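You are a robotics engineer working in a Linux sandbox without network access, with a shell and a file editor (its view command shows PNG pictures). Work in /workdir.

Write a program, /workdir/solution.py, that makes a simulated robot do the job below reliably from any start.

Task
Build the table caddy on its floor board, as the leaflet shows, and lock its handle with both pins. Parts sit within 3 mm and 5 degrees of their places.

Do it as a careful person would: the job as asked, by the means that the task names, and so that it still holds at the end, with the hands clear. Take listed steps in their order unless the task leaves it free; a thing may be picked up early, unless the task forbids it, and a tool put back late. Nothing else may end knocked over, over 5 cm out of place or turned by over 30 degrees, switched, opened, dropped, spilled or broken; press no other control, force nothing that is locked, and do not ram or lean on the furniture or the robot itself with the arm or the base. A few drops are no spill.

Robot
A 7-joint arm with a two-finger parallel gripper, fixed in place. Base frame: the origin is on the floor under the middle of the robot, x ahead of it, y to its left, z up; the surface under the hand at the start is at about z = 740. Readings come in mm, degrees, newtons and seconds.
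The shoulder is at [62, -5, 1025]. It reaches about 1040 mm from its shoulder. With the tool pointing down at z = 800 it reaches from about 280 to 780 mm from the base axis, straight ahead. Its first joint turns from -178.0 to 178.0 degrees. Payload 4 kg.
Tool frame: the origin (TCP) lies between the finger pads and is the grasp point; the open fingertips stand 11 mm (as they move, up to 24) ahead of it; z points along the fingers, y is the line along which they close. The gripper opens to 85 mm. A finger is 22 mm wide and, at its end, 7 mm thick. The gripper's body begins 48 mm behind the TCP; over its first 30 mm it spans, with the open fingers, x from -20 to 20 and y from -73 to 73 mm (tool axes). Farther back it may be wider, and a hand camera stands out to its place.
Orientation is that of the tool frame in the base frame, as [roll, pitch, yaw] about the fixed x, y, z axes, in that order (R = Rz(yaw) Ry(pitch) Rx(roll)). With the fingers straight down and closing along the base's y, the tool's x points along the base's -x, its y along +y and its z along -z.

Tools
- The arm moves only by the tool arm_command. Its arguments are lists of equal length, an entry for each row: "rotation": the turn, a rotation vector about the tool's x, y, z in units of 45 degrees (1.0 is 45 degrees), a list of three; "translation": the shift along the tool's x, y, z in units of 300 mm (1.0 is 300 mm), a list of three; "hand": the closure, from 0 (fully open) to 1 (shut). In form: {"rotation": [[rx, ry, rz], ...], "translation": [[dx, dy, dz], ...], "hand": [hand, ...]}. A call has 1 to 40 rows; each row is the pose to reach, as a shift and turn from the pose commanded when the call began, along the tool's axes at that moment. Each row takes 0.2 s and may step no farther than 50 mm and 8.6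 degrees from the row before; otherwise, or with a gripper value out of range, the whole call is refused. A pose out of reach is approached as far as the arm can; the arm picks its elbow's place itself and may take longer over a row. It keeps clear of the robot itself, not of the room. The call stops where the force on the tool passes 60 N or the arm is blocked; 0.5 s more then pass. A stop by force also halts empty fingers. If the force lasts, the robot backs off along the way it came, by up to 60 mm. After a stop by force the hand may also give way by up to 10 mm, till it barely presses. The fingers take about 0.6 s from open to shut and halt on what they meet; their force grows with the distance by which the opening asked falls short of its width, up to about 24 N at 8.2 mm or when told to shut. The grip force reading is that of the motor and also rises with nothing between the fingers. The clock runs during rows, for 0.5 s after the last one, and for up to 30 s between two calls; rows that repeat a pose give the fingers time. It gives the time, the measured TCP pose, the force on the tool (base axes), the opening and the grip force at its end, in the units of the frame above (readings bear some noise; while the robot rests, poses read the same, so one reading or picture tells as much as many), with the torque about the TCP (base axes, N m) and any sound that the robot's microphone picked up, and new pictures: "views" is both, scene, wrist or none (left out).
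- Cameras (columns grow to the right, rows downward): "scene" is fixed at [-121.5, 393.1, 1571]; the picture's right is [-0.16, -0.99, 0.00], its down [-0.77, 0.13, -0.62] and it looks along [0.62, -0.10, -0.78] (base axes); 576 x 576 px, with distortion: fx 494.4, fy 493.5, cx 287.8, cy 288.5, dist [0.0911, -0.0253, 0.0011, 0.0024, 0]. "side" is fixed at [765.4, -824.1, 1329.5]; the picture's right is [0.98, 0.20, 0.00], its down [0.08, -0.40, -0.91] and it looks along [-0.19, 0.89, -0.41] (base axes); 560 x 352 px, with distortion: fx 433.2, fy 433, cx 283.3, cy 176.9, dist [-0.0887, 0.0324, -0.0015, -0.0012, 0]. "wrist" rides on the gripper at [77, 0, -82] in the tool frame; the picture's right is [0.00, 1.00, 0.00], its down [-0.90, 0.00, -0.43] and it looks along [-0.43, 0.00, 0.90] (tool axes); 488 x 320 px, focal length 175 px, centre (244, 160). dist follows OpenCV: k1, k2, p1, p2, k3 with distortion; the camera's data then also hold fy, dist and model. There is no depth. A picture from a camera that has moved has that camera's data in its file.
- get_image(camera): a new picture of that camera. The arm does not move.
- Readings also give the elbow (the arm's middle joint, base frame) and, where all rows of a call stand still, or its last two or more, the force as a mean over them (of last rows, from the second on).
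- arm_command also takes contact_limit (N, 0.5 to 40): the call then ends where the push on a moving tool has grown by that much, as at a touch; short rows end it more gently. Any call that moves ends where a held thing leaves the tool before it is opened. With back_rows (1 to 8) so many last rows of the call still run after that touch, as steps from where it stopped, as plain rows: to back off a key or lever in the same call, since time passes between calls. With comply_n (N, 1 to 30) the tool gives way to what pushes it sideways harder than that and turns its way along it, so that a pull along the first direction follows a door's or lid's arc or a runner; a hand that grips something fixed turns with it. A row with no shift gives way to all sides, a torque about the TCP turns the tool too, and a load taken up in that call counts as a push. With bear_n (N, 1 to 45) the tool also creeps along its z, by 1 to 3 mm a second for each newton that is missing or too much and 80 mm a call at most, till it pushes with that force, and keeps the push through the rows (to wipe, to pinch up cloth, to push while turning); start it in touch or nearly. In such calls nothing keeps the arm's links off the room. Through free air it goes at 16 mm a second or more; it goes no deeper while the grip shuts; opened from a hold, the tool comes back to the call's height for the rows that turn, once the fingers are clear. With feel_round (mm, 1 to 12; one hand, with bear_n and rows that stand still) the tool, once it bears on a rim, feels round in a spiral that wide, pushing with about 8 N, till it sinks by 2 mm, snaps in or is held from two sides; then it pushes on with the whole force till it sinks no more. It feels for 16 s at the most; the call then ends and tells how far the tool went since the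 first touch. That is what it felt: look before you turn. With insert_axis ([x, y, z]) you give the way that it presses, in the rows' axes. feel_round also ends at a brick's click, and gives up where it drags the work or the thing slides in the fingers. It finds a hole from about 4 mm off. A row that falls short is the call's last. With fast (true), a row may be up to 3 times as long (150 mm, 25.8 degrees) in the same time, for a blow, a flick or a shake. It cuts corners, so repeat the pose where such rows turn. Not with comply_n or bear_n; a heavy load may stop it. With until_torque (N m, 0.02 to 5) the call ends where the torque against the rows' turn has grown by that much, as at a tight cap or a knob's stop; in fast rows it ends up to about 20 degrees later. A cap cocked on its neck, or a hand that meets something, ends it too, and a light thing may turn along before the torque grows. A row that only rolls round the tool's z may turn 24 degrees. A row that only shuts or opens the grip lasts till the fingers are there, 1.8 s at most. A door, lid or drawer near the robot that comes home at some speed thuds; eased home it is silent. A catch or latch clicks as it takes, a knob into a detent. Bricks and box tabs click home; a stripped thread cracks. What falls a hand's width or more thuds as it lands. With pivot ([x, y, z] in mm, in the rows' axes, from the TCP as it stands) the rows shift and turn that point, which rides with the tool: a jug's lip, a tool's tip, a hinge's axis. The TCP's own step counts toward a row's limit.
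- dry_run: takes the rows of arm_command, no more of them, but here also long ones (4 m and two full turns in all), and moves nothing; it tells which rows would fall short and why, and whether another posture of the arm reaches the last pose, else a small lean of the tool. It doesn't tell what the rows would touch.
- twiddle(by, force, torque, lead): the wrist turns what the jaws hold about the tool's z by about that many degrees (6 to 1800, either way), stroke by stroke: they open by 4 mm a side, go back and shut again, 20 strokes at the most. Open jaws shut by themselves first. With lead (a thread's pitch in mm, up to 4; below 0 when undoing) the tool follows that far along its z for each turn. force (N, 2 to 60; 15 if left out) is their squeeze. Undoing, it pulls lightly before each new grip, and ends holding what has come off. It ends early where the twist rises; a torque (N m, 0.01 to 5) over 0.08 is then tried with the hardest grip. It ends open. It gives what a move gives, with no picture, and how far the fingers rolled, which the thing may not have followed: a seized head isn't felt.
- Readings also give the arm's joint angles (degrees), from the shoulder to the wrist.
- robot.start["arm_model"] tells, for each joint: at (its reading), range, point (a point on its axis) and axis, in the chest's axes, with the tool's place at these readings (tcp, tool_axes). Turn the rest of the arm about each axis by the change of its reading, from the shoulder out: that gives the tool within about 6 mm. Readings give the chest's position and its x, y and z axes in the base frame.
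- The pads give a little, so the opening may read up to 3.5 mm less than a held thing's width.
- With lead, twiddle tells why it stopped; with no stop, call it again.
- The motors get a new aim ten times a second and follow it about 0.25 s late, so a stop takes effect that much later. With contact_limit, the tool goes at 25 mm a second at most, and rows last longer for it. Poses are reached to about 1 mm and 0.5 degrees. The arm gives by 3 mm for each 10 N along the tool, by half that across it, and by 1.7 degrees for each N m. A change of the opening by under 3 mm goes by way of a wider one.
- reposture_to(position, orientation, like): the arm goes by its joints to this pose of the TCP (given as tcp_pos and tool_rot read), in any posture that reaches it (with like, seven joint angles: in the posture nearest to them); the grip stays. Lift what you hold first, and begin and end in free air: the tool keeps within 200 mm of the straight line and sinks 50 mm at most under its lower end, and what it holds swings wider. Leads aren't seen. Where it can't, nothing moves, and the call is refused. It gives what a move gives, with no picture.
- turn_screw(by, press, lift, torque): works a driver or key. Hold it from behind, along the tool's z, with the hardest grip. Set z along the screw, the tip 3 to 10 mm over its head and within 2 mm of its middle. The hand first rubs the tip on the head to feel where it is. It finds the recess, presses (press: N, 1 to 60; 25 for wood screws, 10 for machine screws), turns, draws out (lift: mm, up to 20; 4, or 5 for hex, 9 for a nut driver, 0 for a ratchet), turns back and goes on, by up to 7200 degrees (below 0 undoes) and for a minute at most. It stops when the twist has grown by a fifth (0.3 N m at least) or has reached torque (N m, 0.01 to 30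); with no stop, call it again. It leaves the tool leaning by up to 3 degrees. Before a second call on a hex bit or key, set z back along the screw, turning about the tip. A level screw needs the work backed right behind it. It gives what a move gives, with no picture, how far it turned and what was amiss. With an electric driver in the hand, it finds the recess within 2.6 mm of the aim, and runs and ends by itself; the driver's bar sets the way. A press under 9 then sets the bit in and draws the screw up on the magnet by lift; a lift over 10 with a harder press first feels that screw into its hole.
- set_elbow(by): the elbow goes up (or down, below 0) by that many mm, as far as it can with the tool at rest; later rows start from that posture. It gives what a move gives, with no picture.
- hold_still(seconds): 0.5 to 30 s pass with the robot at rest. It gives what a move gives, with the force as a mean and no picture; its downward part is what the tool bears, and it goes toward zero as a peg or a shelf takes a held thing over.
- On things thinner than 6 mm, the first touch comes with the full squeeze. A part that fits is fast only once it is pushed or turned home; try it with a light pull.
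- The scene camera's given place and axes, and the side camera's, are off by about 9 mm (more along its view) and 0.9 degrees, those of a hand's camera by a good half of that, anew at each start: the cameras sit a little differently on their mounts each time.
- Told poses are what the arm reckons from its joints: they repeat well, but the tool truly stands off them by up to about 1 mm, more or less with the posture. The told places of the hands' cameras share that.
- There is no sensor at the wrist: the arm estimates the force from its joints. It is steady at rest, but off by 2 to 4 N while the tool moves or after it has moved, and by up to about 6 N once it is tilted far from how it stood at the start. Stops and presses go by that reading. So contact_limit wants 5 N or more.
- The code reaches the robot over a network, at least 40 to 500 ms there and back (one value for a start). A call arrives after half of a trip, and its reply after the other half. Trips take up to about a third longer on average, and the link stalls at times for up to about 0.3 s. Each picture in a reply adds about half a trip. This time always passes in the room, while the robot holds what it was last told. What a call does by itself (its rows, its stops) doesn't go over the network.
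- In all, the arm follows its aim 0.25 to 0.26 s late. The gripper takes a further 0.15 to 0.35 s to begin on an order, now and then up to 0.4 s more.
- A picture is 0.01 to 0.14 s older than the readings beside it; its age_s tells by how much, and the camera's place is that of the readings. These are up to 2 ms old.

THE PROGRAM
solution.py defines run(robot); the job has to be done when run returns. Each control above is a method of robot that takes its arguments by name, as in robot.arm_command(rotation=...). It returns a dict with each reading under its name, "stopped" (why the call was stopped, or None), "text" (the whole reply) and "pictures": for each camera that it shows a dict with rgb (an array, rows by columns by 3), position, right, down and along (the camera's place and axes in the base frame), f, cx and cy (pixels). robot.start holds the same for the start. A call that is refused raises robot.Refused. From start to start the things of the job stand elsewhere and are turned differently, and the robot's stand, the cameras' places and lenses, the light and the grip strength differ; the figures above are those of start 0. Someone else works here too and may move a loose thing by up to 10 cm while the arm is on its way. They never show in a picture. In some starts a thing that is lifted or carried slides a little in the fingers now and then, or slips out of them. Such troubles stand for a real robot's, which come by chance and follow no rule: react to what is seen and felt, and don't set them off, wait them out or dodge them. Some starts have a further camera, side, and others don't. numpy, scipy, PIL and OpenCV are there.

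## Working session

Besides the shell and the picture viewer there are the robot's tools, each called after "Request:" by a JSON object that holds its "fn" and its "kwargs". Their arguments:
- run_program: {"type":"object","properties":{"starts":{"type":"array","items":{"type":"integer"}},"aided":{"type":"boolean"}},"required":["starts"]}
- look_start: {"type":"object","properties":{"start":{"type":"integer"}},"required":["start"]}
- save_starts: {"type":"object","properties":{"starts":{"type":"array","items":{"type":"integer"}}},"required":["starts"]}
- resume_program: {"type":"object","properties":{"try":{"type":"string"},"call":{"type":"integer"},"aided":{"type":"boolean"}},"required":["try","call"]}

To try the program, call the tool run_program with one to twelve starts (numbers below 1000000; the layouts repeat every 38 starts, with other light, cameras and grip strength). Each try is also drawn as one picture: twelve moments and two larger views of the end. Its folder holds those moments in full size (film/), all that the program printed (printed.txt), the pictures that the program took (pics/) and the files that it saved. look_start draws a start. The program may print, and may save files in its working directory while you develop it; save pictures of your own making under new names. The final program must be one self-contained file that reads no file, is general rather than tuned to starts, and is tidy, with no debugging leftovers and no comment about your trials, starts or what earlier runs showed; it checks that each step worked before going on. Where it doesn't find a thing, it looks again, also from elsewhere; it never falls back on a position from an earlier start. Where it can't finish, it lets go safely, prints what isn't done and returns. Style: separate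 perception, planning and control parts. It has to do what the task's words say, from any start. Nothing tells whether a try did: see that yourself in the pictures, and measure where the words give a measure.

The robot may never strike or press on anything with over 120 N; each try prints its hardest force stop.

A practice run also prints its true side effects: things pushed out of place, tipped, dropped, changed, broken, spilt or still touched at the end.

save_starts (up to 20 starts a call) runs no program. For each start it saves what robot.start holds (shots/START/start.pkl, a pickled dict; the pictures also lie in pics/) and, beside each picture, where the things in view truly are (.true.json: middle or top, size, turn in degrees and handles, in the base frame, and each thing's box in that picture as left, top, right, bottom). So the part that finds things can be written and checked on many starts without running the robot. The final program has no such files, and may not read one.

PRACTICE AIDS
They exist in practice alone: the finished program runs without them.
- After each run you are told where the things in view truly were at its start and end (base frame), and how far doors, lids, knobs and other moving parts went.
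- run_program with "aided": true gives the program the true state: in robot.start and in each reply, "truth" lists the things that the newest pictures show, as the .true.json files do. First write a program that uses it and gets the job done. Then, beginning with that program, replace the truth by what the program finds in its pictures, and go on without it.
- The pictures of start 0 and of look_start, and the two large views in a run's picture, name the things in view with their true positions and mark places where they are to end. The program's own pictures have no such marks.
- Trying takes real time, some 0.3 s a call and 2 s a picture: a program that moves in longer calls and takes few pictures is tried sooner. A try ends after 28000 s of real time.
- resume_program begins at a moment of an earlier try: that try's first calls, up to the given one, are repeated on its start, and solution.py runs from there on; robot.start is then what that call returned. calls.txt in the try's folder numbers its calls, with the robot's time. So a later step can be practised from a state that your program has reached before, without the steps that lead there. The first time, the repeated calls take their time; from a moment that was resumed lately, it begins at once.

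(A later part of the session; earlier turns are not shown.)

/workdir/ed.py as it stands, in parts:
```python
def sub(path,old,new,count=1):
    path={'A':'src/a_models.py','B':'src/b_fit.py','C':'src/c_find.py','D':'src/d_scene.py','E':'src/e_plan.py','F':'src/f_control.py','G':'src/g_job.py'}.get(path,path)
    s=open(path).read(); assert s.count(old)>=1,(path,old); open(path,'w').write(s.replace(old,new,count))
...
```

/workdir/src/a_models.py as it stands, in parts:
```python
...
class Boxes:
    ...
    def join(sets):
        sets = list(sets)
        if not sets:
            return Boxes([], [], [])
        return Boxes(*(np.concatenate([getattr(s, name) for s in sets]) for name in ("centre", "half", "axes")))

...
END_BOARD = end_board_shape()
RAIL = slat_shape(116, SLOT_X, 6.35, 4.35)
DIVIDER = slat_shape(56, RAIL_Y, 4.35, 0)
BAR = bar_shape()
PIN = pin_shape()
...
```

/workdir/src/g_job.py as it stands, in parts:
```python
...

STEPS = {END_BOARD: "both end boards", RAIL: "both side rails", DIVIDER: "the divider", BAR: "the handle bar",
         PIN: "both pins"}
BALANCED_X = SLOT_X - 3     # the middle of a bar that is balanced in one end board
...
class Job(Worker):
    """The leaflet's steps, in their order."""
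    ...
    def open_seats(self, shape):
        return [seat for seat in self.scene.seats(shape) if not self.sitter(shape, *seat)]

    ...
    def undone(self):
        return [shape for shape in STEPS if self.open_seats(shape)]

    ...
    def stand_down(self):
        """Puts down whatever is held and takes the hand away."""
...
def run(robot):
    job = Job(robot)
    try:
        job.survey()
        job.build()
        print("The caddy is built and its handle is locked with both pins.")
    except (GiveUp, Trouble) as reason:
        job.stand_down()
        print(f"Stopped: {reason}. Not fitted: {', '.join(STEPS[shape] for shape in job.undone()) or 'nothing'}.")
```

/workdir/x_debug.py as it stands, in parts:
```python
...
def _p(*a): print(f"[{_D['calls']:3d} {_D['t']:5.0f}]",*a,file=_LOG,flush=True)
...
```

```bash
cd /workdir && cat x_debug.py && cat ed.py && cat build.py && cat summ.py && cat lg.sh && sed -n 280,300p src/e_plan.py
```

```text
import pickle, time, traceback, sys
np.set_printoptions(suppress=True,precision=2,linewidth=200)
_LOG=open('log.txt','w'); _D={'n':0,'truth':None,'t':0,'calls':0,'pics':0}
def _p(*a): print(f"[{_D['calls']:3d} {_D['t']:5.0f}]",*a,file=_LOG,flush=True)
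def _p6(T): return np.r_[T[:3,3],turn_vector(T[:3,:3])]
class _Robot:
    def __init__(s,r): s.r=r; s.start=r.start; s.Refused=r.Refused
    def __getattr__(s,k):
        f=getattr(s.r,k)
        def g(**kw):
            rep=f(**kw); _D['calls']+=1; _D['t']=rep.get('time',_D['t']) or _D['t']
            if rep.get('truth'): _D['truth']=rep['truth']
            if k!='get_image':
                _D['last']=rep
                snd=[l for l in rep['text'].splitlines() if 'sound' in l.lower() or 'heard' in l.lower() or 'leant' in l]
                if any('leant' in l for l in snd): print('LEANT',_D['calls'],snd)
                if rep.get('stopped') or snd or k=='set_elbow' or (k=='arm_command' and 'contact_limit' in kw): _p('   ',k,len(kw.get('hand',[])),np.array(rep['tcp_pos']),'F',np.array(rep['force']),'w',rep['width'],(rep.get('stopped') or '')[:45],np.array(rep['joint angles']) if k=='set_elbow' else '',snd or '')
            return rep
        return g
_NAMES={END_BOARD:'end board',RAIL:'side rail',DIVIDER:'short divider',BAR:'handle bar',PIN:'locking pin',FLOOR:'caddy floor'}
def _err(b):
    c=[t for t in _D['truth'] or [] if t['name']==_NAMES.get(b.shape)]
    if not c: return ''
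    t=min(c,key=lambda t:np.linalg.norm(t['centre']-b.middle())); return f"err {np.round(b.middle()-t['centre'],1)} tilt {t['tilt']}"
def _overlay(views,bodies,scene,tag):
    ims=[]
    for v in views[:3]:
        S=EdgeSamples(v,bodies,solids_of(scene.things())); s=2 if v.name=='wrist' else 4
        im=cv2.resize(v.rgb,None,fx=s,fy=s,interpolation=cv2.INTER_CUBIC)
        if S.count:
            off,con=S.measure(1.5)
            for p,o,c in zip(S.pixels,off,con):
                q=(p+0.5)*s-0.5; cv2.circle(im,(int(q[0]*16),int(q[1]*16)),12,(0,255,0) if abs(o)<0.7 and c>0.04 else (255,0,255),-1,cv2.LINE_AA,4)
        if v.name!='wrist':
            c=np.clip(v.project(bodies[-1].middle())[0],80,v.size-80).astype(int); im=im[(c[1]-80)*s:(c[1]+80)*s,(c[0]-70)*s:(c[0]+70)*s]
        ims.append(cv2.copyMakeBorder(im,0,max(0,640-im.shape[0]),0,0,0)[:640])
    cv2.imwrite(f"o{_D['calls']:03d}_{tag}.jpg",np.hstack(ims)[...,::-1],[1,88])
def _state(scene):
    B=[scene.hand,scene.grip,scene.floor,scene.leaflet,*scene.kits.values(),*scene.parts.values()]
    return dict(bodies={b.name:(b.local.copy(),b.parent.name if b.parent else None,b in scene.placed) for b in B},anchors={b.name:b.anchor for b in B},mounts={n:m.local.copy() for n,m in scene.mounts.items()},usual=scene.usual)
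def _dump(scene,views,tag,extra):
    vs=[dict(name=v.name,png=cv2.imencode('.png',v.rgb)[1],told=v.told,focal=v.focal,centre=v.centre,dist=v.distortion,boxes=(v.robot_boxes.centre,v.robot_boxes.half,v.robot_boxes.axes)) for v in views]
    pickle.dump(dict(state=_state(scene),views=vs,truth=_D['truth'],extra=extra),open(f"d{_D['calls']:03d}_{tag}.pkl",'wb'))
def _wrap(cls,name,pre=None,post=None):
    f=getattr(cls,name)
    def g(self,*a,**k):
        x=pre(self,*a,**k) if pre else None
        r=f(self,*a,**k)
        if post: post(self,x,r,*a,**k)
        return r
    setattr(cls,name,g)
def _sup(s,views,bodies): return ' '.join(f'{v.name[:2]}{a:.2f}/{n}' for v in views[:3] for a,n in [s.support([v],bodies)])
def _pre_up(s,b,views,*a,**k): _dump(s,views,'up',b.name); return b.pose
def _post_up(s,x,r,b,views,*a,**k):
    _p('follow_up',b.name,r,'moved',_p6(inverse(x)@b.pose),f'barx {s.bar.local[0,3]:.1f}' if s.bar.parent is s.floor else '',_sup(s,views,[b]),_err(b)); _overlay(views,s.family(b.lineage()[-1])[:-1]+[s.family(b.lineage()[-1])[-1]],s,'up')
def _pre_hold(s,b,views,*a,**k): _dump(s,views,'hold',b.name)
def _post_hold(s,x,r,b,views,*a,**k): _p('hold',b.name,r[0],'9.9' if r[1] else '0.0','UNCLEAR'*bool(r[2]),'slid',_p6(s.in_hand(b)@inverse(_D['anchor'])),_sup(s,views,[b]),_err(b)); _overlay(views,[b],s,'hold')
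_wrap(Scene,'follow_up',_pre_up,_post_up); _wrap(Scene,'follow_hold',_pre_hold,_post_hold)
_wrap(Scene,'find',lambda s,b,views,*a,**k:_dump(s,views,'find',(b.name,a)) if _D['calls']>40 else None,lambda s,x,r,b,views,*a,**k:_p('find',b.name,r,_p6(b.pose),f'{s.support(views,[b])[0]:.2f}',_err(b)))
def _desc(s,g,part): return f'{"ROUGH "*g.rough}w{g.width:.0f} tip{np.round(apply(g.tool,Z*fingertip(g.width)))} tilt{np.degrees(np.arccos(min(1,-(part@g.tool)[2,2]))):.0f}'
_wrap(Worker,'take',lambda s,part,g:_p('TAKE',part.name,_desc(s,g,part.pose)),lambda s,x,r,*a:(_D.update(anchor=s.held.anchor),_p('  taken w',s.arm.width,np.array(s.arm.joints))))
_wrap(Worker,'put',lambda s,st:_p('PUT',st.parent and st.parent.name,_p6(st.local),_desc(s,s.grasp,st.pose)))
_wrap(Worker,'enter_hole',lambda s,st:_p('ENTER',_p6(st.local),_desc(s,s.grasp,st.pose)))
_wrap(Worker,'push_home',lambda s,st:_p('HOME',round(s.to_go(st),1)))
_wrap(Worker,'straighten_arm',lambda s:_p('STRAIGHTEN',np.array(s.arm.joints)))
_wrap(Worker,'show_hold',lambda s,st:_p('SHOW'))
_wrap(Worker,'seek',lambda s,b,*a:_p('SEEK',b.name,b.middle()))
_wrap(Worker,'views_around',lambda s,b:_p('EXAMINE',b))
_wrap(Worker,'lay_down',lambda s,st:_p('LAY',_p6(st.pose)))
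_wrap(Job,'inspect',lambda s:_p('INSPECT'),lambda s,x,r:_p('  ',{n:np.round(_p6(p.local),1).tolist() for n,p in s.scene.parts.items()}))
_wrap(Worker,'push_in',None,lambda s,x,r,st,*a:_p('  pushed: short',round(s.to_go(st),1),'off',_p6(inverse(st.pose)@s.held.pose),np.array(s.arm.joints)))
_ti=Trouble.__init__
def _tinit(s,*a): Exception.__init__(s,*a); _p('TROUBLE',*a); _D.setdefault('tr',[]).append(f"{_D['calls']}:{a[0][4:40]}")
Trouble.__init__=_tinit
_run=run
def run(robot):
    t=time.process_time()
    try: _run(_Robot(robot))
    except Exception: _p(traceback.format_exc()); print(traceback.format_exc()[-300:])
    _p('cpu',time.process_time()-t); print('troubles:',len(_D.get('tr',[])),list(dict.fromkeys(_D.get('tr',[])))[:4],'t',_D['t'])
def sub(path,old,new,count=1):
    path={'A':'src/a_models.py','B':'src/b_fit.py','C':'src/c_find.py','D':'src/d_scene.py','E':'src/e_plan.py','F':'src/f_control.py','G':'src/g_job.py'}.get(path,path)
    s=open(path).read(); assert s.count(old)>=1,(path,old); open(path,'w').write(s.replace(old,new,count))
def between(path,a,b,new):
    path={'A':'src/a_models.py','B':'src/b_fit.py','C':'src/c_find.py','D':'src/d_scene.py','E':'src/e_plan.py','F':'src/f_control.py','G':'src/g_job.py'}.get(path,path)
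    s=open(path).read(); i=s.index(a); j=s.index(b,i); open(path,'w').write(s[:i]+new+s[j:])
import glob,sys
s=''.join(open(f).read() for f in sorted(glob.glob('/workdir/src/[a-z]_*.py'))).rstrip()+'\n'
for extra in sys.argv[1:]: s+='\n\n'+open(extra).read()
open('/workdir/solution.py','w').write(s); compile(s,'solution.py','exec'); print(len(s.splitlines()),'lines')
import sys,glob,re
for d in sorted(glob.glob(f'runs/{sys.argv[1]}_start*'),key=lambda d:int(d.split('start')[1])):
    L=open(d+'/log.txt').read().splitlines(); out=[]; cur=None
    for l in L:
        n=l[1:l.find(']')].split()[0] if l.startswith('[') else ''
        if 'TAKE' in l: w=l.split('TAKE')[1].split(); out.append(f' {w[0][0]}')
        elif 'PUT' in l and not re.search('PUT (floor|handle)',l): out.append('>'+l.split('PUT ')[1][0])
        elif 'pushed' in l: s=float(l.split('short')[1].split()[0]); out.append('.' if s<2.5 else f'x{s:.0f}')
        elif 'HOME' in l: out.append('H')
        elif 'STRAIGHTEN' in l: out.append('R')
        elif 'SHOW' in l: out.append('S')
        elif 'ENTER' in l: out.append('E')
        elif 'TROUBLE' in l: out.append(f'[{n}:'+re.sub('the |is not where it was','',l.split('TROUBLE ')[1])[:22].strip()+']')
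        elif ' hold ' in l:
            m=re.search(r'(True|False) ([\d.]+) ',l)
            if m and float(m[2])>2.8: out.append(f'~{float(m[2]):.0f}')
            if m and m[1]=='False': out.append('?')
        elif 'heard' in l: out.append('<'+l.split('heard: ')[1][:5]+'>')
        elif 'Traceback' in l: out.append(' CRASH')
    print(d.split('start')[1],''.join(out)[:int(sys.argv[2]) if len(sys.argv)>2 else 330],L[-1].split(']')[-1][:9])
#!/bin/bash
# lg.sh run [from] [to]
awk -v a=${2:-0} -v b=${3:-99999} '{n=substr($0,2,index($0,"]")-2); split(n,x," "); if (substr($0,1,1)!="[" || (x[1]>=a && x[1]<=b)) print}' runs/$1/log.txt | grep -v "arm_command.*w [0-9.]* *$" | grep -v set_elbow | sed 's/  */ /g; s/\[ /[/g; s/stopped in row//; s/: the force on the tool.*/ touch/' | awk '!s[$0]++' | cut -c1-160

    def robot_boxes(self, tool, width):
        arm = Boxes.beam(self.reach.shoulder, self.reach.joints(tool[None])[1][0], Z, 55, 55, 45)
        return Boxes.join([hand_boxes(width).moved(tool), self.reach.forearm_boxes(tool[None]), arm])

    def blindness(self, tool, width):
        """The cost of how little of the caddy the cameras show with the tool at this pose."""
        points = apply(self.scene.floor.pose, CADDY_MARKS)
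        local = apply(inverse(tool @ HAND_CAMERA), points)
        in_field = np.all(np.abs(local[:, :2]) < HAND_CAMERA_FIELD * local[:, 2:], axis=1)
        near = np.mean(in_field & (local[:, 0] > -0.1 * local[:, 2]))    # the fingers fill the rest of its picture
        far = np.mean(~self.robot_boxes(tool, width).hide(self.eye, points))
        return 0.3 * (near < 0.1) + 3 * max(0.0, 1 - (2 * near + far) / 0.4)

    def costs(self, part, station, grasps):
        """What it costs to take or leave a part at a station with each grasp; infinite where it can't be done."""
        obstacles, holds = self.obstacles(part), np.array([grasp.tool for grasp in grasps])
        way = np.array([station.short_of(d) for d in np.linspace(0, station.run, 2 + int(station.run / 20))])
        tools, away, back = way[0] @ holds, way[-1] @ holds, way[0] @ holds
        back[:, :3, 3] -= np.array([[grasp.standoff] for grasp in grasps]) * tools[:, :3, 2]
        margins, rolls = zip(*(self.reach.judge(t) for t in (tools, away, back)))
```

```bash
cd /workdir && cat src/d_scene.py
```

```text
Sighting = collections.namedtuple("Sighting", "merit share frame parent")
Hold = collections.namedtuple("Hold", "seen slid unclear")

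GROUNDS = (0, 9, 16)    # the table, a parts board and the floor board
ON_TABLE = spread((9, 9, 0.2), (0.03, 0.03, 3))
AT_REST = spread((1.5, 1.5, 0.7), (0.08, 0.08, 0.4))
HELD = spread((0.6, 0.4, 0.8), (0.3, 0.6, 0.3))    # of a held part: y between the pads, z downward
PIN_HELD = spread((0.6, 0.4, 0.25), (0.3, 0.6, 0.3))
EDGE_ON = spread((0.1, 0.4, 0.1), (0.3, 0.05, 0.3))    # where the pictures don't show how it hangs between the pads
THREADED = spread((0.6, 0.4, 0.3), (0.3, 1.0, 0.3))    # of the held bar about a hole that it runs through
SLID = spread((3, 0.4, 6), (0.3, 4, 0.3))
PIN_SLID = spread((0.6, 0.4, 6), (0.3, 0.8, 0.3))  # a pin is too small to show more than how low it hangs
SLIDES = [(0, 0), (12, 0), (12, 8), (12, -8), (22, 0),     # how far a held part may have dropped and swung
          *((5, side * swing) for swing in (16, 28, 42) for side in (1, -1))]
LEAST_SLIDE = 3.2
MOST_DOUBT = 0.65       # of the sideways place of a held part's lower end
PLAY = {END_BOARD: spread((0.15, 0.15, 0.1), (0.4, 0.1, 0.2)), RAIL: spread((0.3, 0.2, 0.1), (0.5, 0.05, 0.1)),
        DIVIDER: spread((0.3, 0.2, 0.1), (0.5, 0.1, 0.2)), BAR: spread((1.0, 0.3, 0.3), (0.5, 0.1, 0.1)),
        PIN: spread(0.3, 1.0)}                      # of a part in its holder or its seat
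DRAGGED = spread((9, 0.7, 0.01), (0.01, 0.01, 0.5))    # of the caddy while the bar is pushed into it
RACKING = spread(0.01, (1.5, 0.01, 0.01))          # of an end board while the handle bar is pushed through it


def resting_turns(shape):
    """The ways in which a loose part can lie, apart from turns about the vertical."""
    slat = (X * 90, X * 0, X * 180)
    ways = {END_BOARD: slat[:1], RAIL: slat, DIVIDER: slat, BAR: slat[1:2], PIN: (X * 90, Y * 90)}
    return [turn(way) for way in ways[shape]]


def resting_pose(shape, rotation, ground, spot=(0, 0)):
    """The pose of a shape that is turned so and rests on the ground with its middle over a spot."""
    middle = rotation @ shape.middle
    return pose((spot[0] - middle[0], spot[1] - middle[1], ground - (shape.corners @ rotation[2]).min()), rotation)


def tipped(local, angle):
    """The pose of a part on a parts board, tipped toward one of its faces."""
    foot = np.append(local[:2, 3], 8)
    return pose(foot, turn(np.cross(Z, local[:3, 1]) * angle)) @ pose(-foot) @ local


def tipped_bar(x):
    """The pose in which the bar hangs in the end boards with its middle at this place along the floor board."""
    hole = np.array([np.sign(x) * SLOT_X, 0, HOLE_Z])
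    droop = 5 * np.sign(x - hole[0]) if abs(x) > 35 and abs(x - hole[0]) > 8 else 0
    return pose(hole, turn(Y * droop)) @ pose((x - hole[0]) * X)


def flipped_poses(shape, frame):
    """A pose turned about the shape's long axis or end for end, through its middle."""
    turns = [shape.long_axis * angle for angle in (90, 180, 25, -25)] + [Y * 180] * (shape in (END_BOARD, PIN))
    return [frame @ pose(shape.middle, turn(vector)) @ pose(-shape.middle) for vector in turns]


def is_level(frame):
    return np.abs(frame[2, :3]).max() > 0.9998


def loose_play(frame):
    """The spread of a loose part's pose; a level one stays level."""
    upright = np.abs(frame[2, :3]) > 0.9
    return spread(np.where(upright, 0.3, 1.5), np.where(upright, 2.0, 0.15)) if is_level(frame) else spread(1.5, 1.0)


def lying_poses(shape):
    """Poses of a part that lies on the table or on one of the boards."""
    return [resting_pose(shape, rotation, TABLE_Z + ground) for rotation in resting_turns(shape) for ground in GROUNDS]


class Scene:
    """What is known of the things on the table and of the cameras."""

    def __init__(self, start, hand):
        self.hand = hand
        self.grip = Body("grip", None, parent=self.hand)      # takes up whatever a held part has slid
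        self.floor = Body("floor board", FLOOR)
        self.leaflet = Body("leaflet", LEAFLET)
        self.bar = Body("handle bar", BAR)
        self.kits = {name: Body(name, shape) for name, shape in KITS.items()}
        self.parts = {name: Body(name, shape, local, self.kits[kit]) for name, (shape, kit, local) in PARTS.items()}
        self.parts[self.bar.name] = self.bar
        self.placed = set()
        self.empty_spots = []       # where the fingers have closed on nothing
        self.mounts = {name: Body(name, None) for name in start["pictures"]}
        self.usual = {}

    def things(self):
        bodies = [self.floor, self.leaflet, *self.kits.values(), *self.parts.values()]
        return [body for body in bodies if body.lineage()[-1] in self.placed or self.hand in body.lineage()]

    def family(self, head):
        return [head] + [part for part in self.parts.values() if head in part.lineage()[1:]]

    def in_hand(self, part):
        return inverse(self.hand.pose) @ part.pose

    def view(self, name, picture, robot_boxes):
        view = View(name, picture, self.mounts[name], robot_boxes)
        self.usual.setdefault(name, usual_colour(view))
        return view

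    def support(self, views, bodies):
        return edge_support(views, bodies, self.things())

    def confirmed(self, views, bodies, share=0.6):
        """Whether the pictures together show these bodies where they are thought to be, or one of them clearly does."""
        shares, tried = np.transpose([self.support([view], bodies) for view in views])
        return shares @ tried >= share * tried.sum() >= share * 12 or np.any((shares > 0.88) & (tried >= 40))

    def fit(self, views, tracked, freedom, search=False):
        """Fits some bodies; the fixed cameras give a little, as the arm's told pose is a little off."""
        slack = {view.slack: spread(0.15, 0.03) if view.name == "wrist" else spread(1.0, 0.04) for view in views}
        return fit_edges(views, tracked, self.things(), {**slack, **freedom}, search)

    def half_threaded(self):
        """Whether the handle bar hangs in just one end board."""
        return self.bar.parent is self.floor and abs(self.bar.local[0, 3]) > 25

    def play(self, part):
        """The spread of a part's pose in its holder or seat. A half threaded bar can pivot about its hole."""
        if part is self.bar and self.half_threaded():
            sway = 0.5 + abs(abs(part.local[0, 3]) - SLOT_X) / 30
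            return spread((3, sway, sway), (0.7, 2, 2))
        return PLAY[part.shape]

    def follow_up(self, body, views, bar_shifted=False):
        """Corrects the pose of a thing at rest, and of what it sits in. Returns whether it is there."""
        root, things, bar = body.lineage()[-1], self.things(), self.bar
        family = self.family(root)
        saved = [member.local for member in family]
        for looseness in (1, 4):
            for member in family[1:]:
                member.local = member.anchor
            own = AT_REST * looseness
            if root in self.parts.values():
                own = loose_play(root.pose) if root.shape is PIN and looseness == 1 else spread(1.5, 1.0) * looseness
            if looseness > 1:
                search_edges(views, family, things, {root: own})
            for member in family[1:] if root is self.floor else []:
                if member is bar and (bar_shifted or self.half_threaded()):
                    search_edges(views, [bar], things, {bar: self.play(bar) + 2 * np.eye(6)[0]})
                elif member.shape is END_BOARD and bar.parent is self.grip:
                    search_edges(views, [member], things, {member: RACKING})
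            freedom = {root: own, **{member: self.play(member) for member in family[1:]}}
            self.fit(views, family, freedom)
            if bar in family[1:] and self.family(bar) == [bar] and self.read_bar_shift(views):
                self.fit(views, family, freedom)
            covered = len(self.family(body)) > 1 and self.support(views, [body])[1] < 12    # what sits in it will do
            if (covered or self.confirmed(views, [body], 0.7)) and self.confirmed(views, family, 0.72):
                if bar in family[1:]:
                    bar.anchor = shifted(bar.anchor, (bar.local - bar.anchor)[0, 3] * X)
                return True
            for member, local in zip(family, saved):
                member.local = local
        return False

    def follow_drag(self, views):
        """Corrects the pose of the caddy that the bar may have taken along. Returns how far it has gone."""
        before = self.floor.pose
        search_edges(views, self.family(self.floor), self.things(), {self.floor: DRAGGED})
        if not self.follow_up(self.floor, views):
            self.floor.put(before)
            if not self.follow_up(self.floor, views):
                return np.inf
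        return gap(before, self.floor.pose)[0]

    def hang(self, part, drop=0.0, swing=0.0, pivot=None):
        """Puts a held part back at its anchor in the hand, or so much lower and swung.

        The grip's z points downward, and its origin is the TCP unless another pivot is given.
        """
        down = -self.hand.pose[2, :3]
        origin = (0, 0, 0) if pivot is None else apply(inverse(self.hand.pose), pivot)
        self.grip.local = pose(origin, turn(Y * np.degrees(np.arctan2(down[0], down[2]))))
        part.parent = self.grip
        part.local = pose(drop * Z, turn(Y * swing)) @ inverse(self.grip.local) @ part.anchor

    def bearings(self):
        """The middles of those holes in the end boards that the bar runs through."""
        holes = apply(self.floor.pose, [(x, 0, HOLE_Z) for x in (-SLOT_X, SLOT_X)])
        along, across, up = apply(inverse(self.bar.pose), holes).T
        return holes[(np.abs(along) < 118) & (np.hypot(across, up) < 6)]

    def follow_hold(self, part, views, refine=True):
        """Corrects where a part sits in the fingers.

        Tells whether it is seen there, whether it has slid, and whether the pictures leave its swing unclear.
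        """
        bearings = self.bearings() if part is self.bar else []
        if len(bearings):
            self.hang(part, pivot=bearings.mean(0))
            self.fit(views, [part], {self.grip: THREADED / len(bearings) ** 2})
            return Hold(self.confirmed(views, [part], 0.5), False, False)
        best, change, doubt, before = 0.0, np.eye(4), 0.0, (self.grip.local, part.local)
        length = self.hand.pose[2, 3] - apply(part.pose, part.shape.corners)[:, 2].min()
        for drop, swing in SLIDES[:1 if part.shape is PIN else None]:
            self.hang(part, drop, swing)
            left = self.fit(views, [part], {self.grip: PIN_SLID if part.shape is PIN else SLID}, search=True)
            shares, tried = np.transpose([self.support([view], [part]) for view in views])
            weights = np.minimum(tried, 30)
            merit = shares @ weights / max(weights.sum(), 12) - 0.06 * bool(drop or swing)
            if merit > max(best, 0.5):
                best, change = merit, in_pad_plane(self.in_hand(part) @ inverse(part.anchor))
                doubt = np.radians(left[self.grip][4]) * length
            if best > 0.84:
                break
        corners, unclear = apply(part.anchor, part.shape.corners), doubt > MOST_DOUBT and part.shape is not PIN
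        slid = np.linalg.norm(apply(change, corners) - corners, axis=1).max() > LEAST_SLIDE + 4 * doubt * unclear
        if slid:
            part.anchor = change @ part.anchor
        if slid or refine:
            self.hang(part)
            self.fit(views, [part], {self.grip: PIN_HELD if part.shape is PIN else EDGE_ON if unclear else HELD})
        else:
            self.grip.local, part.local = before
        return Hold(best > 0, slid, unclear)

    def seats(self, shape):
        """The leaflet's places for a shape, as (parent, pose in it)."""
        return [(self.bar if shape is PIN else self.floor, local) for local in SEATS[shape]]

    def holders(self, shape, leaning=False):
        """The places on the parts boards that hold a shape upright, as (parent, pose in it, depth).

        A slat also stands on end in any slot that takes it. With `leaning`, the ways to lean there are listed too.
        """
        places = [(kit, local, HOLDER_DEPTH[shape], 6 * (shape is END_BOARD))
                  for own, kit, local in PARTS.values() if own is shape]
        if shape in (RAIL, DIVIDER):
            places += [(kit, foot @ pose(shape.high[0] * Z, turn(Y * angle)), depth, lean)
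                       for kit, foot, depth, lean in STANDS for angle in (90, -90)]
        return [(self.kits[kit], tipped(local, angle), depth) for kit, local, depth, lean in places
                for angle in {0, lean * leaning, -lean * leaning}]

    def vacant(self, frame, part):
        """Whether no other part stands where this one would be."""
        others = Boxes.join(other.boxes() for other in self.things()
                            if other is not part and other in self.parts.values())
        return part.shape.boxes.grown(-1.5).moved(frame).clearance(others) > 0

    def find(self, body, views, centre, radius):
        """Searches the pictures for a thing and whatever sits in it. Returns whether it was found."""
        before, family, is_part = body.pose, self.family(body), body in self.parts.values()
        body.put(before)
        self.placed.discard(body)
        masks = {view: edge_mask(view, self.things()) for view in views}
        evidence = Evidence(views, self.things(), body.shape, self.usual) if is_part else None

        def tried_out(colour, frame, parent=None):
            body.put(frame)
            everything = self.things() + family
            freedom = ON_TABLE if not is_part else spread(2, 3) if parent else spread(5, 4)
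            fit_edges(views, family, everything, {body: freedom}, search=True, reaches=(2.5, 1.5))
            shares, tried = np.transpose([edge_support([view], family, everything, masks) for view in views])
            share, sunk = shares @ tried / max(tried.sum(), 1), self.sunk(body) if is_part else 0
            sound = share > (0.7 if parent else 0.55) and tried.sum() >= 20
            if is_part:
                colour = evidence.covered(body.middle()[None], body.pose[None, :3, :3])[0]
                witnesses = {view if view.name == "wrist" else view.name
                             for view, count in zip(views, shares * tried) if count > 8}
                sound = (sound and len(witnesses) > 1 and colour > -0.1 and sunk < 20 * (share - 0.5)
                         and self.borne(body))
            misses = sum(np.linalg.norm(spot - body.middle()) < 20 for spot in self.empty_spots)
            merit = share + 0.3 * colour + 0.04 * bool(parent) - 0.01 * sunk - 0.12 * misses - (not sound)
            return Sighting(merit, share * sound, body.pose, parent)

        def best_of(sightings):
            return sorted(sightings, key=lambda sighting: -sighting.merit)[:3]

        seeds = lying_poses(body.shape) if is_part else [flat(0, 0, TABLE_Z - body.shape.low[2])]
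        guesses = self.by_colour(body, views, seeds, centre, radius)
        guesses += [(0, *place) for place in (self.landings(body, before) if is_part else [])]
        best = best_of(tried_out(*guess) for guess in guesses)
        if is_part and (body.shape is PIN or not best or best[0].share < 0.9):
            best = best_of(best + [tried_out(0, frame) for frame in search_poses(evidence, centre, radius, 14)])
            for sighting in [sighting for sighting in best if sighting.parent is None]:
                best += [tried_out(0, frame) for frame in flipped_poses(body.shape, sighting.frame)]
        best = [sighting for sighting in best_of(best) if sighting.merit > 0.55]
        body.put(*((best[0].frame, best[0].parent) if best else (before,)))
        if best:
            self.placed.add(body)
            if body is self.bar and not body.parent:
                self.read_bar_roll(views)
            if body.shape is PIN and not body.parent:
                self.level(body, views)
        return bool(best)

    def level(self, part, views):
        """Sets a small part square on the table or a board, if the pictures allow that."""
        free, share = part.pose, self.support(views, [part])[0]
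        upright = np.abs(free[2, :3]).argmax()
        up = free[:3, upright] * np.sign(free[2, upright])
        rotation = turn(np.degrees(np.cross(up, Z))) @ free[:3, :3]
        frame = min((resting_pose(part.shape, rotation, TABLE_Z + ground + 0.3, part.middle()) for ground in GROUNDS),
                    key=lambda frame: gap(frame, free)[0])
        if up[2] > 0.97 and gap(frame, free)[0] < 5:
            part.put(frame)
            self.fit(views, [part], {part: loose_play(frame)})
            part.put(part.pose if self.support(views, [part])[0] > share - 0.1 else free)

    def review(self, views):
        """Looks for what a falling part may have knocked aside. What shows nowhere else is taken to be covered up."""
        for body in self.things():
            share, tried = self.support(views, [body])
            if share < 0.62 and tried > 40 and body is not self.leaflet and self.hand not in body.lineage():
                if not self.follow_up(body, views):
                    state = body.local, body.anchor, body.parent
                    if not self.find(body, views, body.middle(), 160):
                        body.local, body.anchor, body.parent = state
                        self.placed.add(body)

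    def landings(self, part, before):
        """Where a lost part may sit, as (pose, parent): in a holder, in a seat, or straight under where it was."""
        sockets = [place[:2] for place in self.holders(part.shape, leaning=True)
                   if np.linalg.norm((place[0].pose @ place[1] - before)[:2, 3]) < 120]
        sockets += self.seats(part.shape)
        if part is self.bar and np.linalg.norm((inverse(self.floor.pose) @ before)[1:3, 3] - (0, HOLE_Z)) < 25:
            sockets += [(self.floor, tipped_bar(x)) for x in range(-200, 201, 16)]
        places = [(parent.pose @ local, parent) for parent, local in sockets
                  if parent in self.things() and (part is self.bar or self.vacant(parent.pose @ local, part))]
        others = Boxes.join([TABLE] + [thing.boxes() for thing in self.things()])
        falls = (shifted(before, -drop * Z) for drop in range(0, 500, 3))
        fallen = next((frame for frame in falls if part.shape.boxes.moved(frame).clearance(others) < 1), before)
        return places + [(fallen, None)]

    def sunk(self, part):
        """How deep a part seems to be in the table or in another thing."""
        others = Boxes.join([TABLE] + [thing.boxes() for thing in self.things() if part not in thing.lineage()])
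        return max(0.0, -part.boxes().clearance(others))

    def borne(self, part):
        """Whether a part is over the table, and on it or on a thing that can bear it."""
        others = [thing.boxes() for thing in self.things() if thing is not self.leaflet and part not in thing.lineage()]
        place = apply(inverse(self.leaflet.pose), part.middle()[None])
        over_table = self.leaflet not in self.placed or TABLE_TOP.distance_to(place * (1, 1, 0))[0] < 30
        return over_table and part.boxes().clearance(Boxes.join([TABLE] + others)) < 12

    def by_colour(self, body, views, seeds, centre, radius):
        """The likeliest places where a thing lies in one of the seed poses, as (how well the colours fit, pose)."""
        members = [(member.shape, inverse(body.pose) @ member.pose) for member in self.family(body)
                   if member.shape.wood != "board" and (member is body or member.shape is not PIN)]
        covers = Boxes.join(thing.boxes() for thing in self.things()
                            if thing.shape.wood != "board" and (thing is not self.floor or body.shape.wood == "orange"))
        headings = bearing(centre) + np.array([-160, -20]) if body is self.leaflet else (0, 360)    # it faces the robot
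        proposals = [proposal for seed in seeds if members
                     for proposal in propose(views, self.usual, members, seed, centre, radius, covers, 6, headings)]
        chosen = []
        for colour, frame in sorted(proposals, key=lambda proposal: -proposal[0]):
            alike = [np.linalg.norm(apply(frame, body.shape.middle) - apply(other, body.shape.middle)) < 25
                     for _, other in chosen]
            if colour > 0.25 and sum(alike) < 5:
                chosen.append((colour, frame))
        return chosen[:10]

    def locate(self, body, views, centre, radius):
        """Confirms a thing where it was, else finds it or what it sits in elsewhere. Returns whether it is known."""
        root = body.lineage()[-1]
        if root in self.placed and self.follow_up(body, views, bar_shifted=True):
            return True
        if root is not body and not (root in self.placed and self.follow_up(root, views)):
            return self.find(root, views, centre, radius) and self.follow_up(body, views)
        return self.find(body, views, centre, radius)

    def hole_darkness(self, views, axis, shifts):
        """How dark the bar is where pin holes along an axis would be, for each of some shifts along its length.

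        Returns the darkness and the sharpness of each sight of a hole, the latter 0 where it is hidden.
        """
        solids, sights = solids_of(thing for thing in self.things() if thing is not self.bar), []
        for view, end, side in itertools.product(views, (-1, 1), (-1, 1)):
            ring = np.array([0 * X, end * 8 * X, -end * 8 * X, 5.8 * np.cross(X, axis), -5.8 * np.cross(X, axis)])
            spots = apply(self.bar.pose, np.outer(end * PIN_X + shifts, X)[:, None] + ring + side * 8.1 * axis)
            sight = view.pose[:3, 3] - spots[len(shifts) // 2, 0]
            sharpness = view.focal[0] * (side * self.bar.pose[:3, :3] @ axis) @ sight / (sight @ sight)
            if sharpness > 0.1:
                seen = view.sees(spots.reshape(-1, 3), solids).reshape(len(shifts), -1)
                seen[:, 3:] &= sharpness > 0.4
                level = np.log(lookup(view.image, view.project(spots)[0]).mean(2) + 4)
                telling = seen[:, 0] & seen[:, 1] & (seen.sum(1) > 2)
                darkness = np.where(seen, level, np.inf)[:, 1:].min(1) - level[:, 0]
                sights.append((np.where(telling, darkness, 0), telling * sharpness))
        return np.reshape(sights, (-1, 2, len(shifts))).transpose(1, 0, 2)

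    def read_bar_roll(self, views):
        """Turns the model of the bar by a quarter if its holes show in the other pair of faces."""
        means = []
        for axis in (Z, Y):
            darkness, sharpness = self.hole_darkness(views, axis, np.zeros(1))
            means.append(np.average(darkness, weights=sharpness ** 2) if sharpness.any() else 0.15)
        if means[1] > means[0]:
            self.bar.put(self.bar.pose @ pose(rotation=turn(X * 90)), self.bar.parent)

    def read_bar_shift(self, views):
        """Moves the model of the bar along its length, if its ends and holes clearly show elsewhere.

        Returns whether they do.
        """
        bar, local, shifts, outlines = self.bar, self.bar.local, np.arange(-44.0, 45.0), []
        darkness = np.convolve(self.hole_darkness(views, Z, shifts)[0].clip(0, 0.8).sum(0), np.ones(5) / 5, "same")
        for shift in shifts[::2]:
            bar.local = local @ pose(shift * X)
            share, tried = self.support(views, [bar])
            outlines.append((share - 0.75) * tried)
        merits = np.interp(shifts, shifts[::2], outlines) + 8 * np.minimum(darkness, 1)
        elsewhere = merits.max() > merits[np.abs(shifts) < 2.5].max() + 4
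        bar.local = local @ pose(elsewhere * shifts[merits.argmax()] * X)
        return elsewhere

    def mount_spread(self, name):
        return spread(5, 0.6) if name == "wrist" else spread(12, 1.0)

    def floor_guesses(self, views, centre, radius):
        """Poses at which the colours suggest the floor board, well apart from each other and the likeliest first."""
        seed, guesses = flat(0, 0, TABLE_Z - FLOOR.low[2]), []
        for _, frame in propose(views, self.usual, [(FLOOR, np.eye(4))], seed, centre, radius, Boxes.join([]), 40):
            if all(gap(frame, other)[0] > 80 for other in guesses):
                guesses.append(frame)
        return guesses[:4]

    def align_cameras(self, views, around):
        """A first correction of each camera's place, from the floor board. Returns whether the board was found.

        If it was not, it is left at its likeliest place.
        """
        wrist_views, wrist = [view for view in views if view.name == "wrist"], self.mounts["wrist"]
        floor, misses = [self.floor], []
        for guess in self.floor_guesses(views, around, 450):
            self.floor.put(self.floor_guesses(wrist_views, guess[:3, 3], 60)[0])
            fit_edges(wrist_views, floor, floor, {self.floor: ON_TABLE, wrist: self.mount_spread("wrist")}, True)
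            shares = [edge_support([view], floor, floor)[0] for view in wrist_views]
            if min(shares) > 0.7:
                break
            misses.append((sum(shares), self.floor.pose))
            wrist.local = np.eye(4)
        else:
            self.floor.put(max(misses, key=lambda miss: miss[0])[1])
            return False
        self.placed.add(self.floor)
        for name, mount in self.mounts.items():
            own = [view for view in views if view.name == name]
            if mount is not wrist and own:
                fit_edges(own, floor, floor, {mount: self.mount_spread(name)}, True)
        return True

    def calibrate(self, views):
        """Fits all that was found and the cameras' mounts to all these pictures together."""
        things = self.things()
        for name, mount in self.mounts.items():
            own = [view for view in views if view.name == name]
            if name != "wrist" and own:
                fit_edges(own, things, things, {mount: self.mount_spread(name) / 2}, True)
        freedom = {body: spread(3, 2) if body is self.bar else ON_TABLE for body in things if body.parent is None}
        freedom.update({mount: self.mount_spread(name) for name, mount in self.mounts.items()})
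        freedom.update({view.slack: spread(0.35, 0.04) for view in views if view.name == "wrist"})
        fit_edges(views, things, things, freedom, reaches=(4, 2.5, 1.5, 1.3))
```

```bash
cd /workdir && cat > e24.py <<'EOF'
from ed import *
sub('G','''STEPS = {END_BOARD: "both end boards", RAIL: "both side rails", DIVIDER: "the divider", BAR: "the handle bar",
         PIN: "both pins"}''','''STEPS = {END_BOARD: "end board", RAIL: "side rail", DIVIDER: "divider", BAR: "handle bar", PIN: "locking pin"}''')
sub('G','''    except (GiveUp, Trouble) as reason:
        job.stand_down()
        print(f"Stopped: {reason}. Not fitted: {', '.join(STEPS[shape] for shape in job.undone()) or 'nothing'}.")''',
'''    except Exception as reason:     # whatever it is, the robot must not be left holding a part
        job.stand_down()
        missing = [f"{len(job.open_seats(shape))} x {STEPS[shape]}" for shape in job.undone()]
        print(f"Stopped: {reason}. Not done: {', '.join(missing + ['the final check'])}.")''')
sub('x_debug.py','''_run=run
''','''_sd=Job.stand_down
def _sd2(s):
    _p(traceback.format_exc()); _sd(s)
Job.stand_down=_sd2
_run=run
''')
EOF
python e24.py && python build.py x_debug.py && sed -i "s/elif 'Traceback' in l: out.append(' CRASH')/elif 'Traceback' in l: out.append(' STOP')/" summ.py
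```

```text
2745 lines
```

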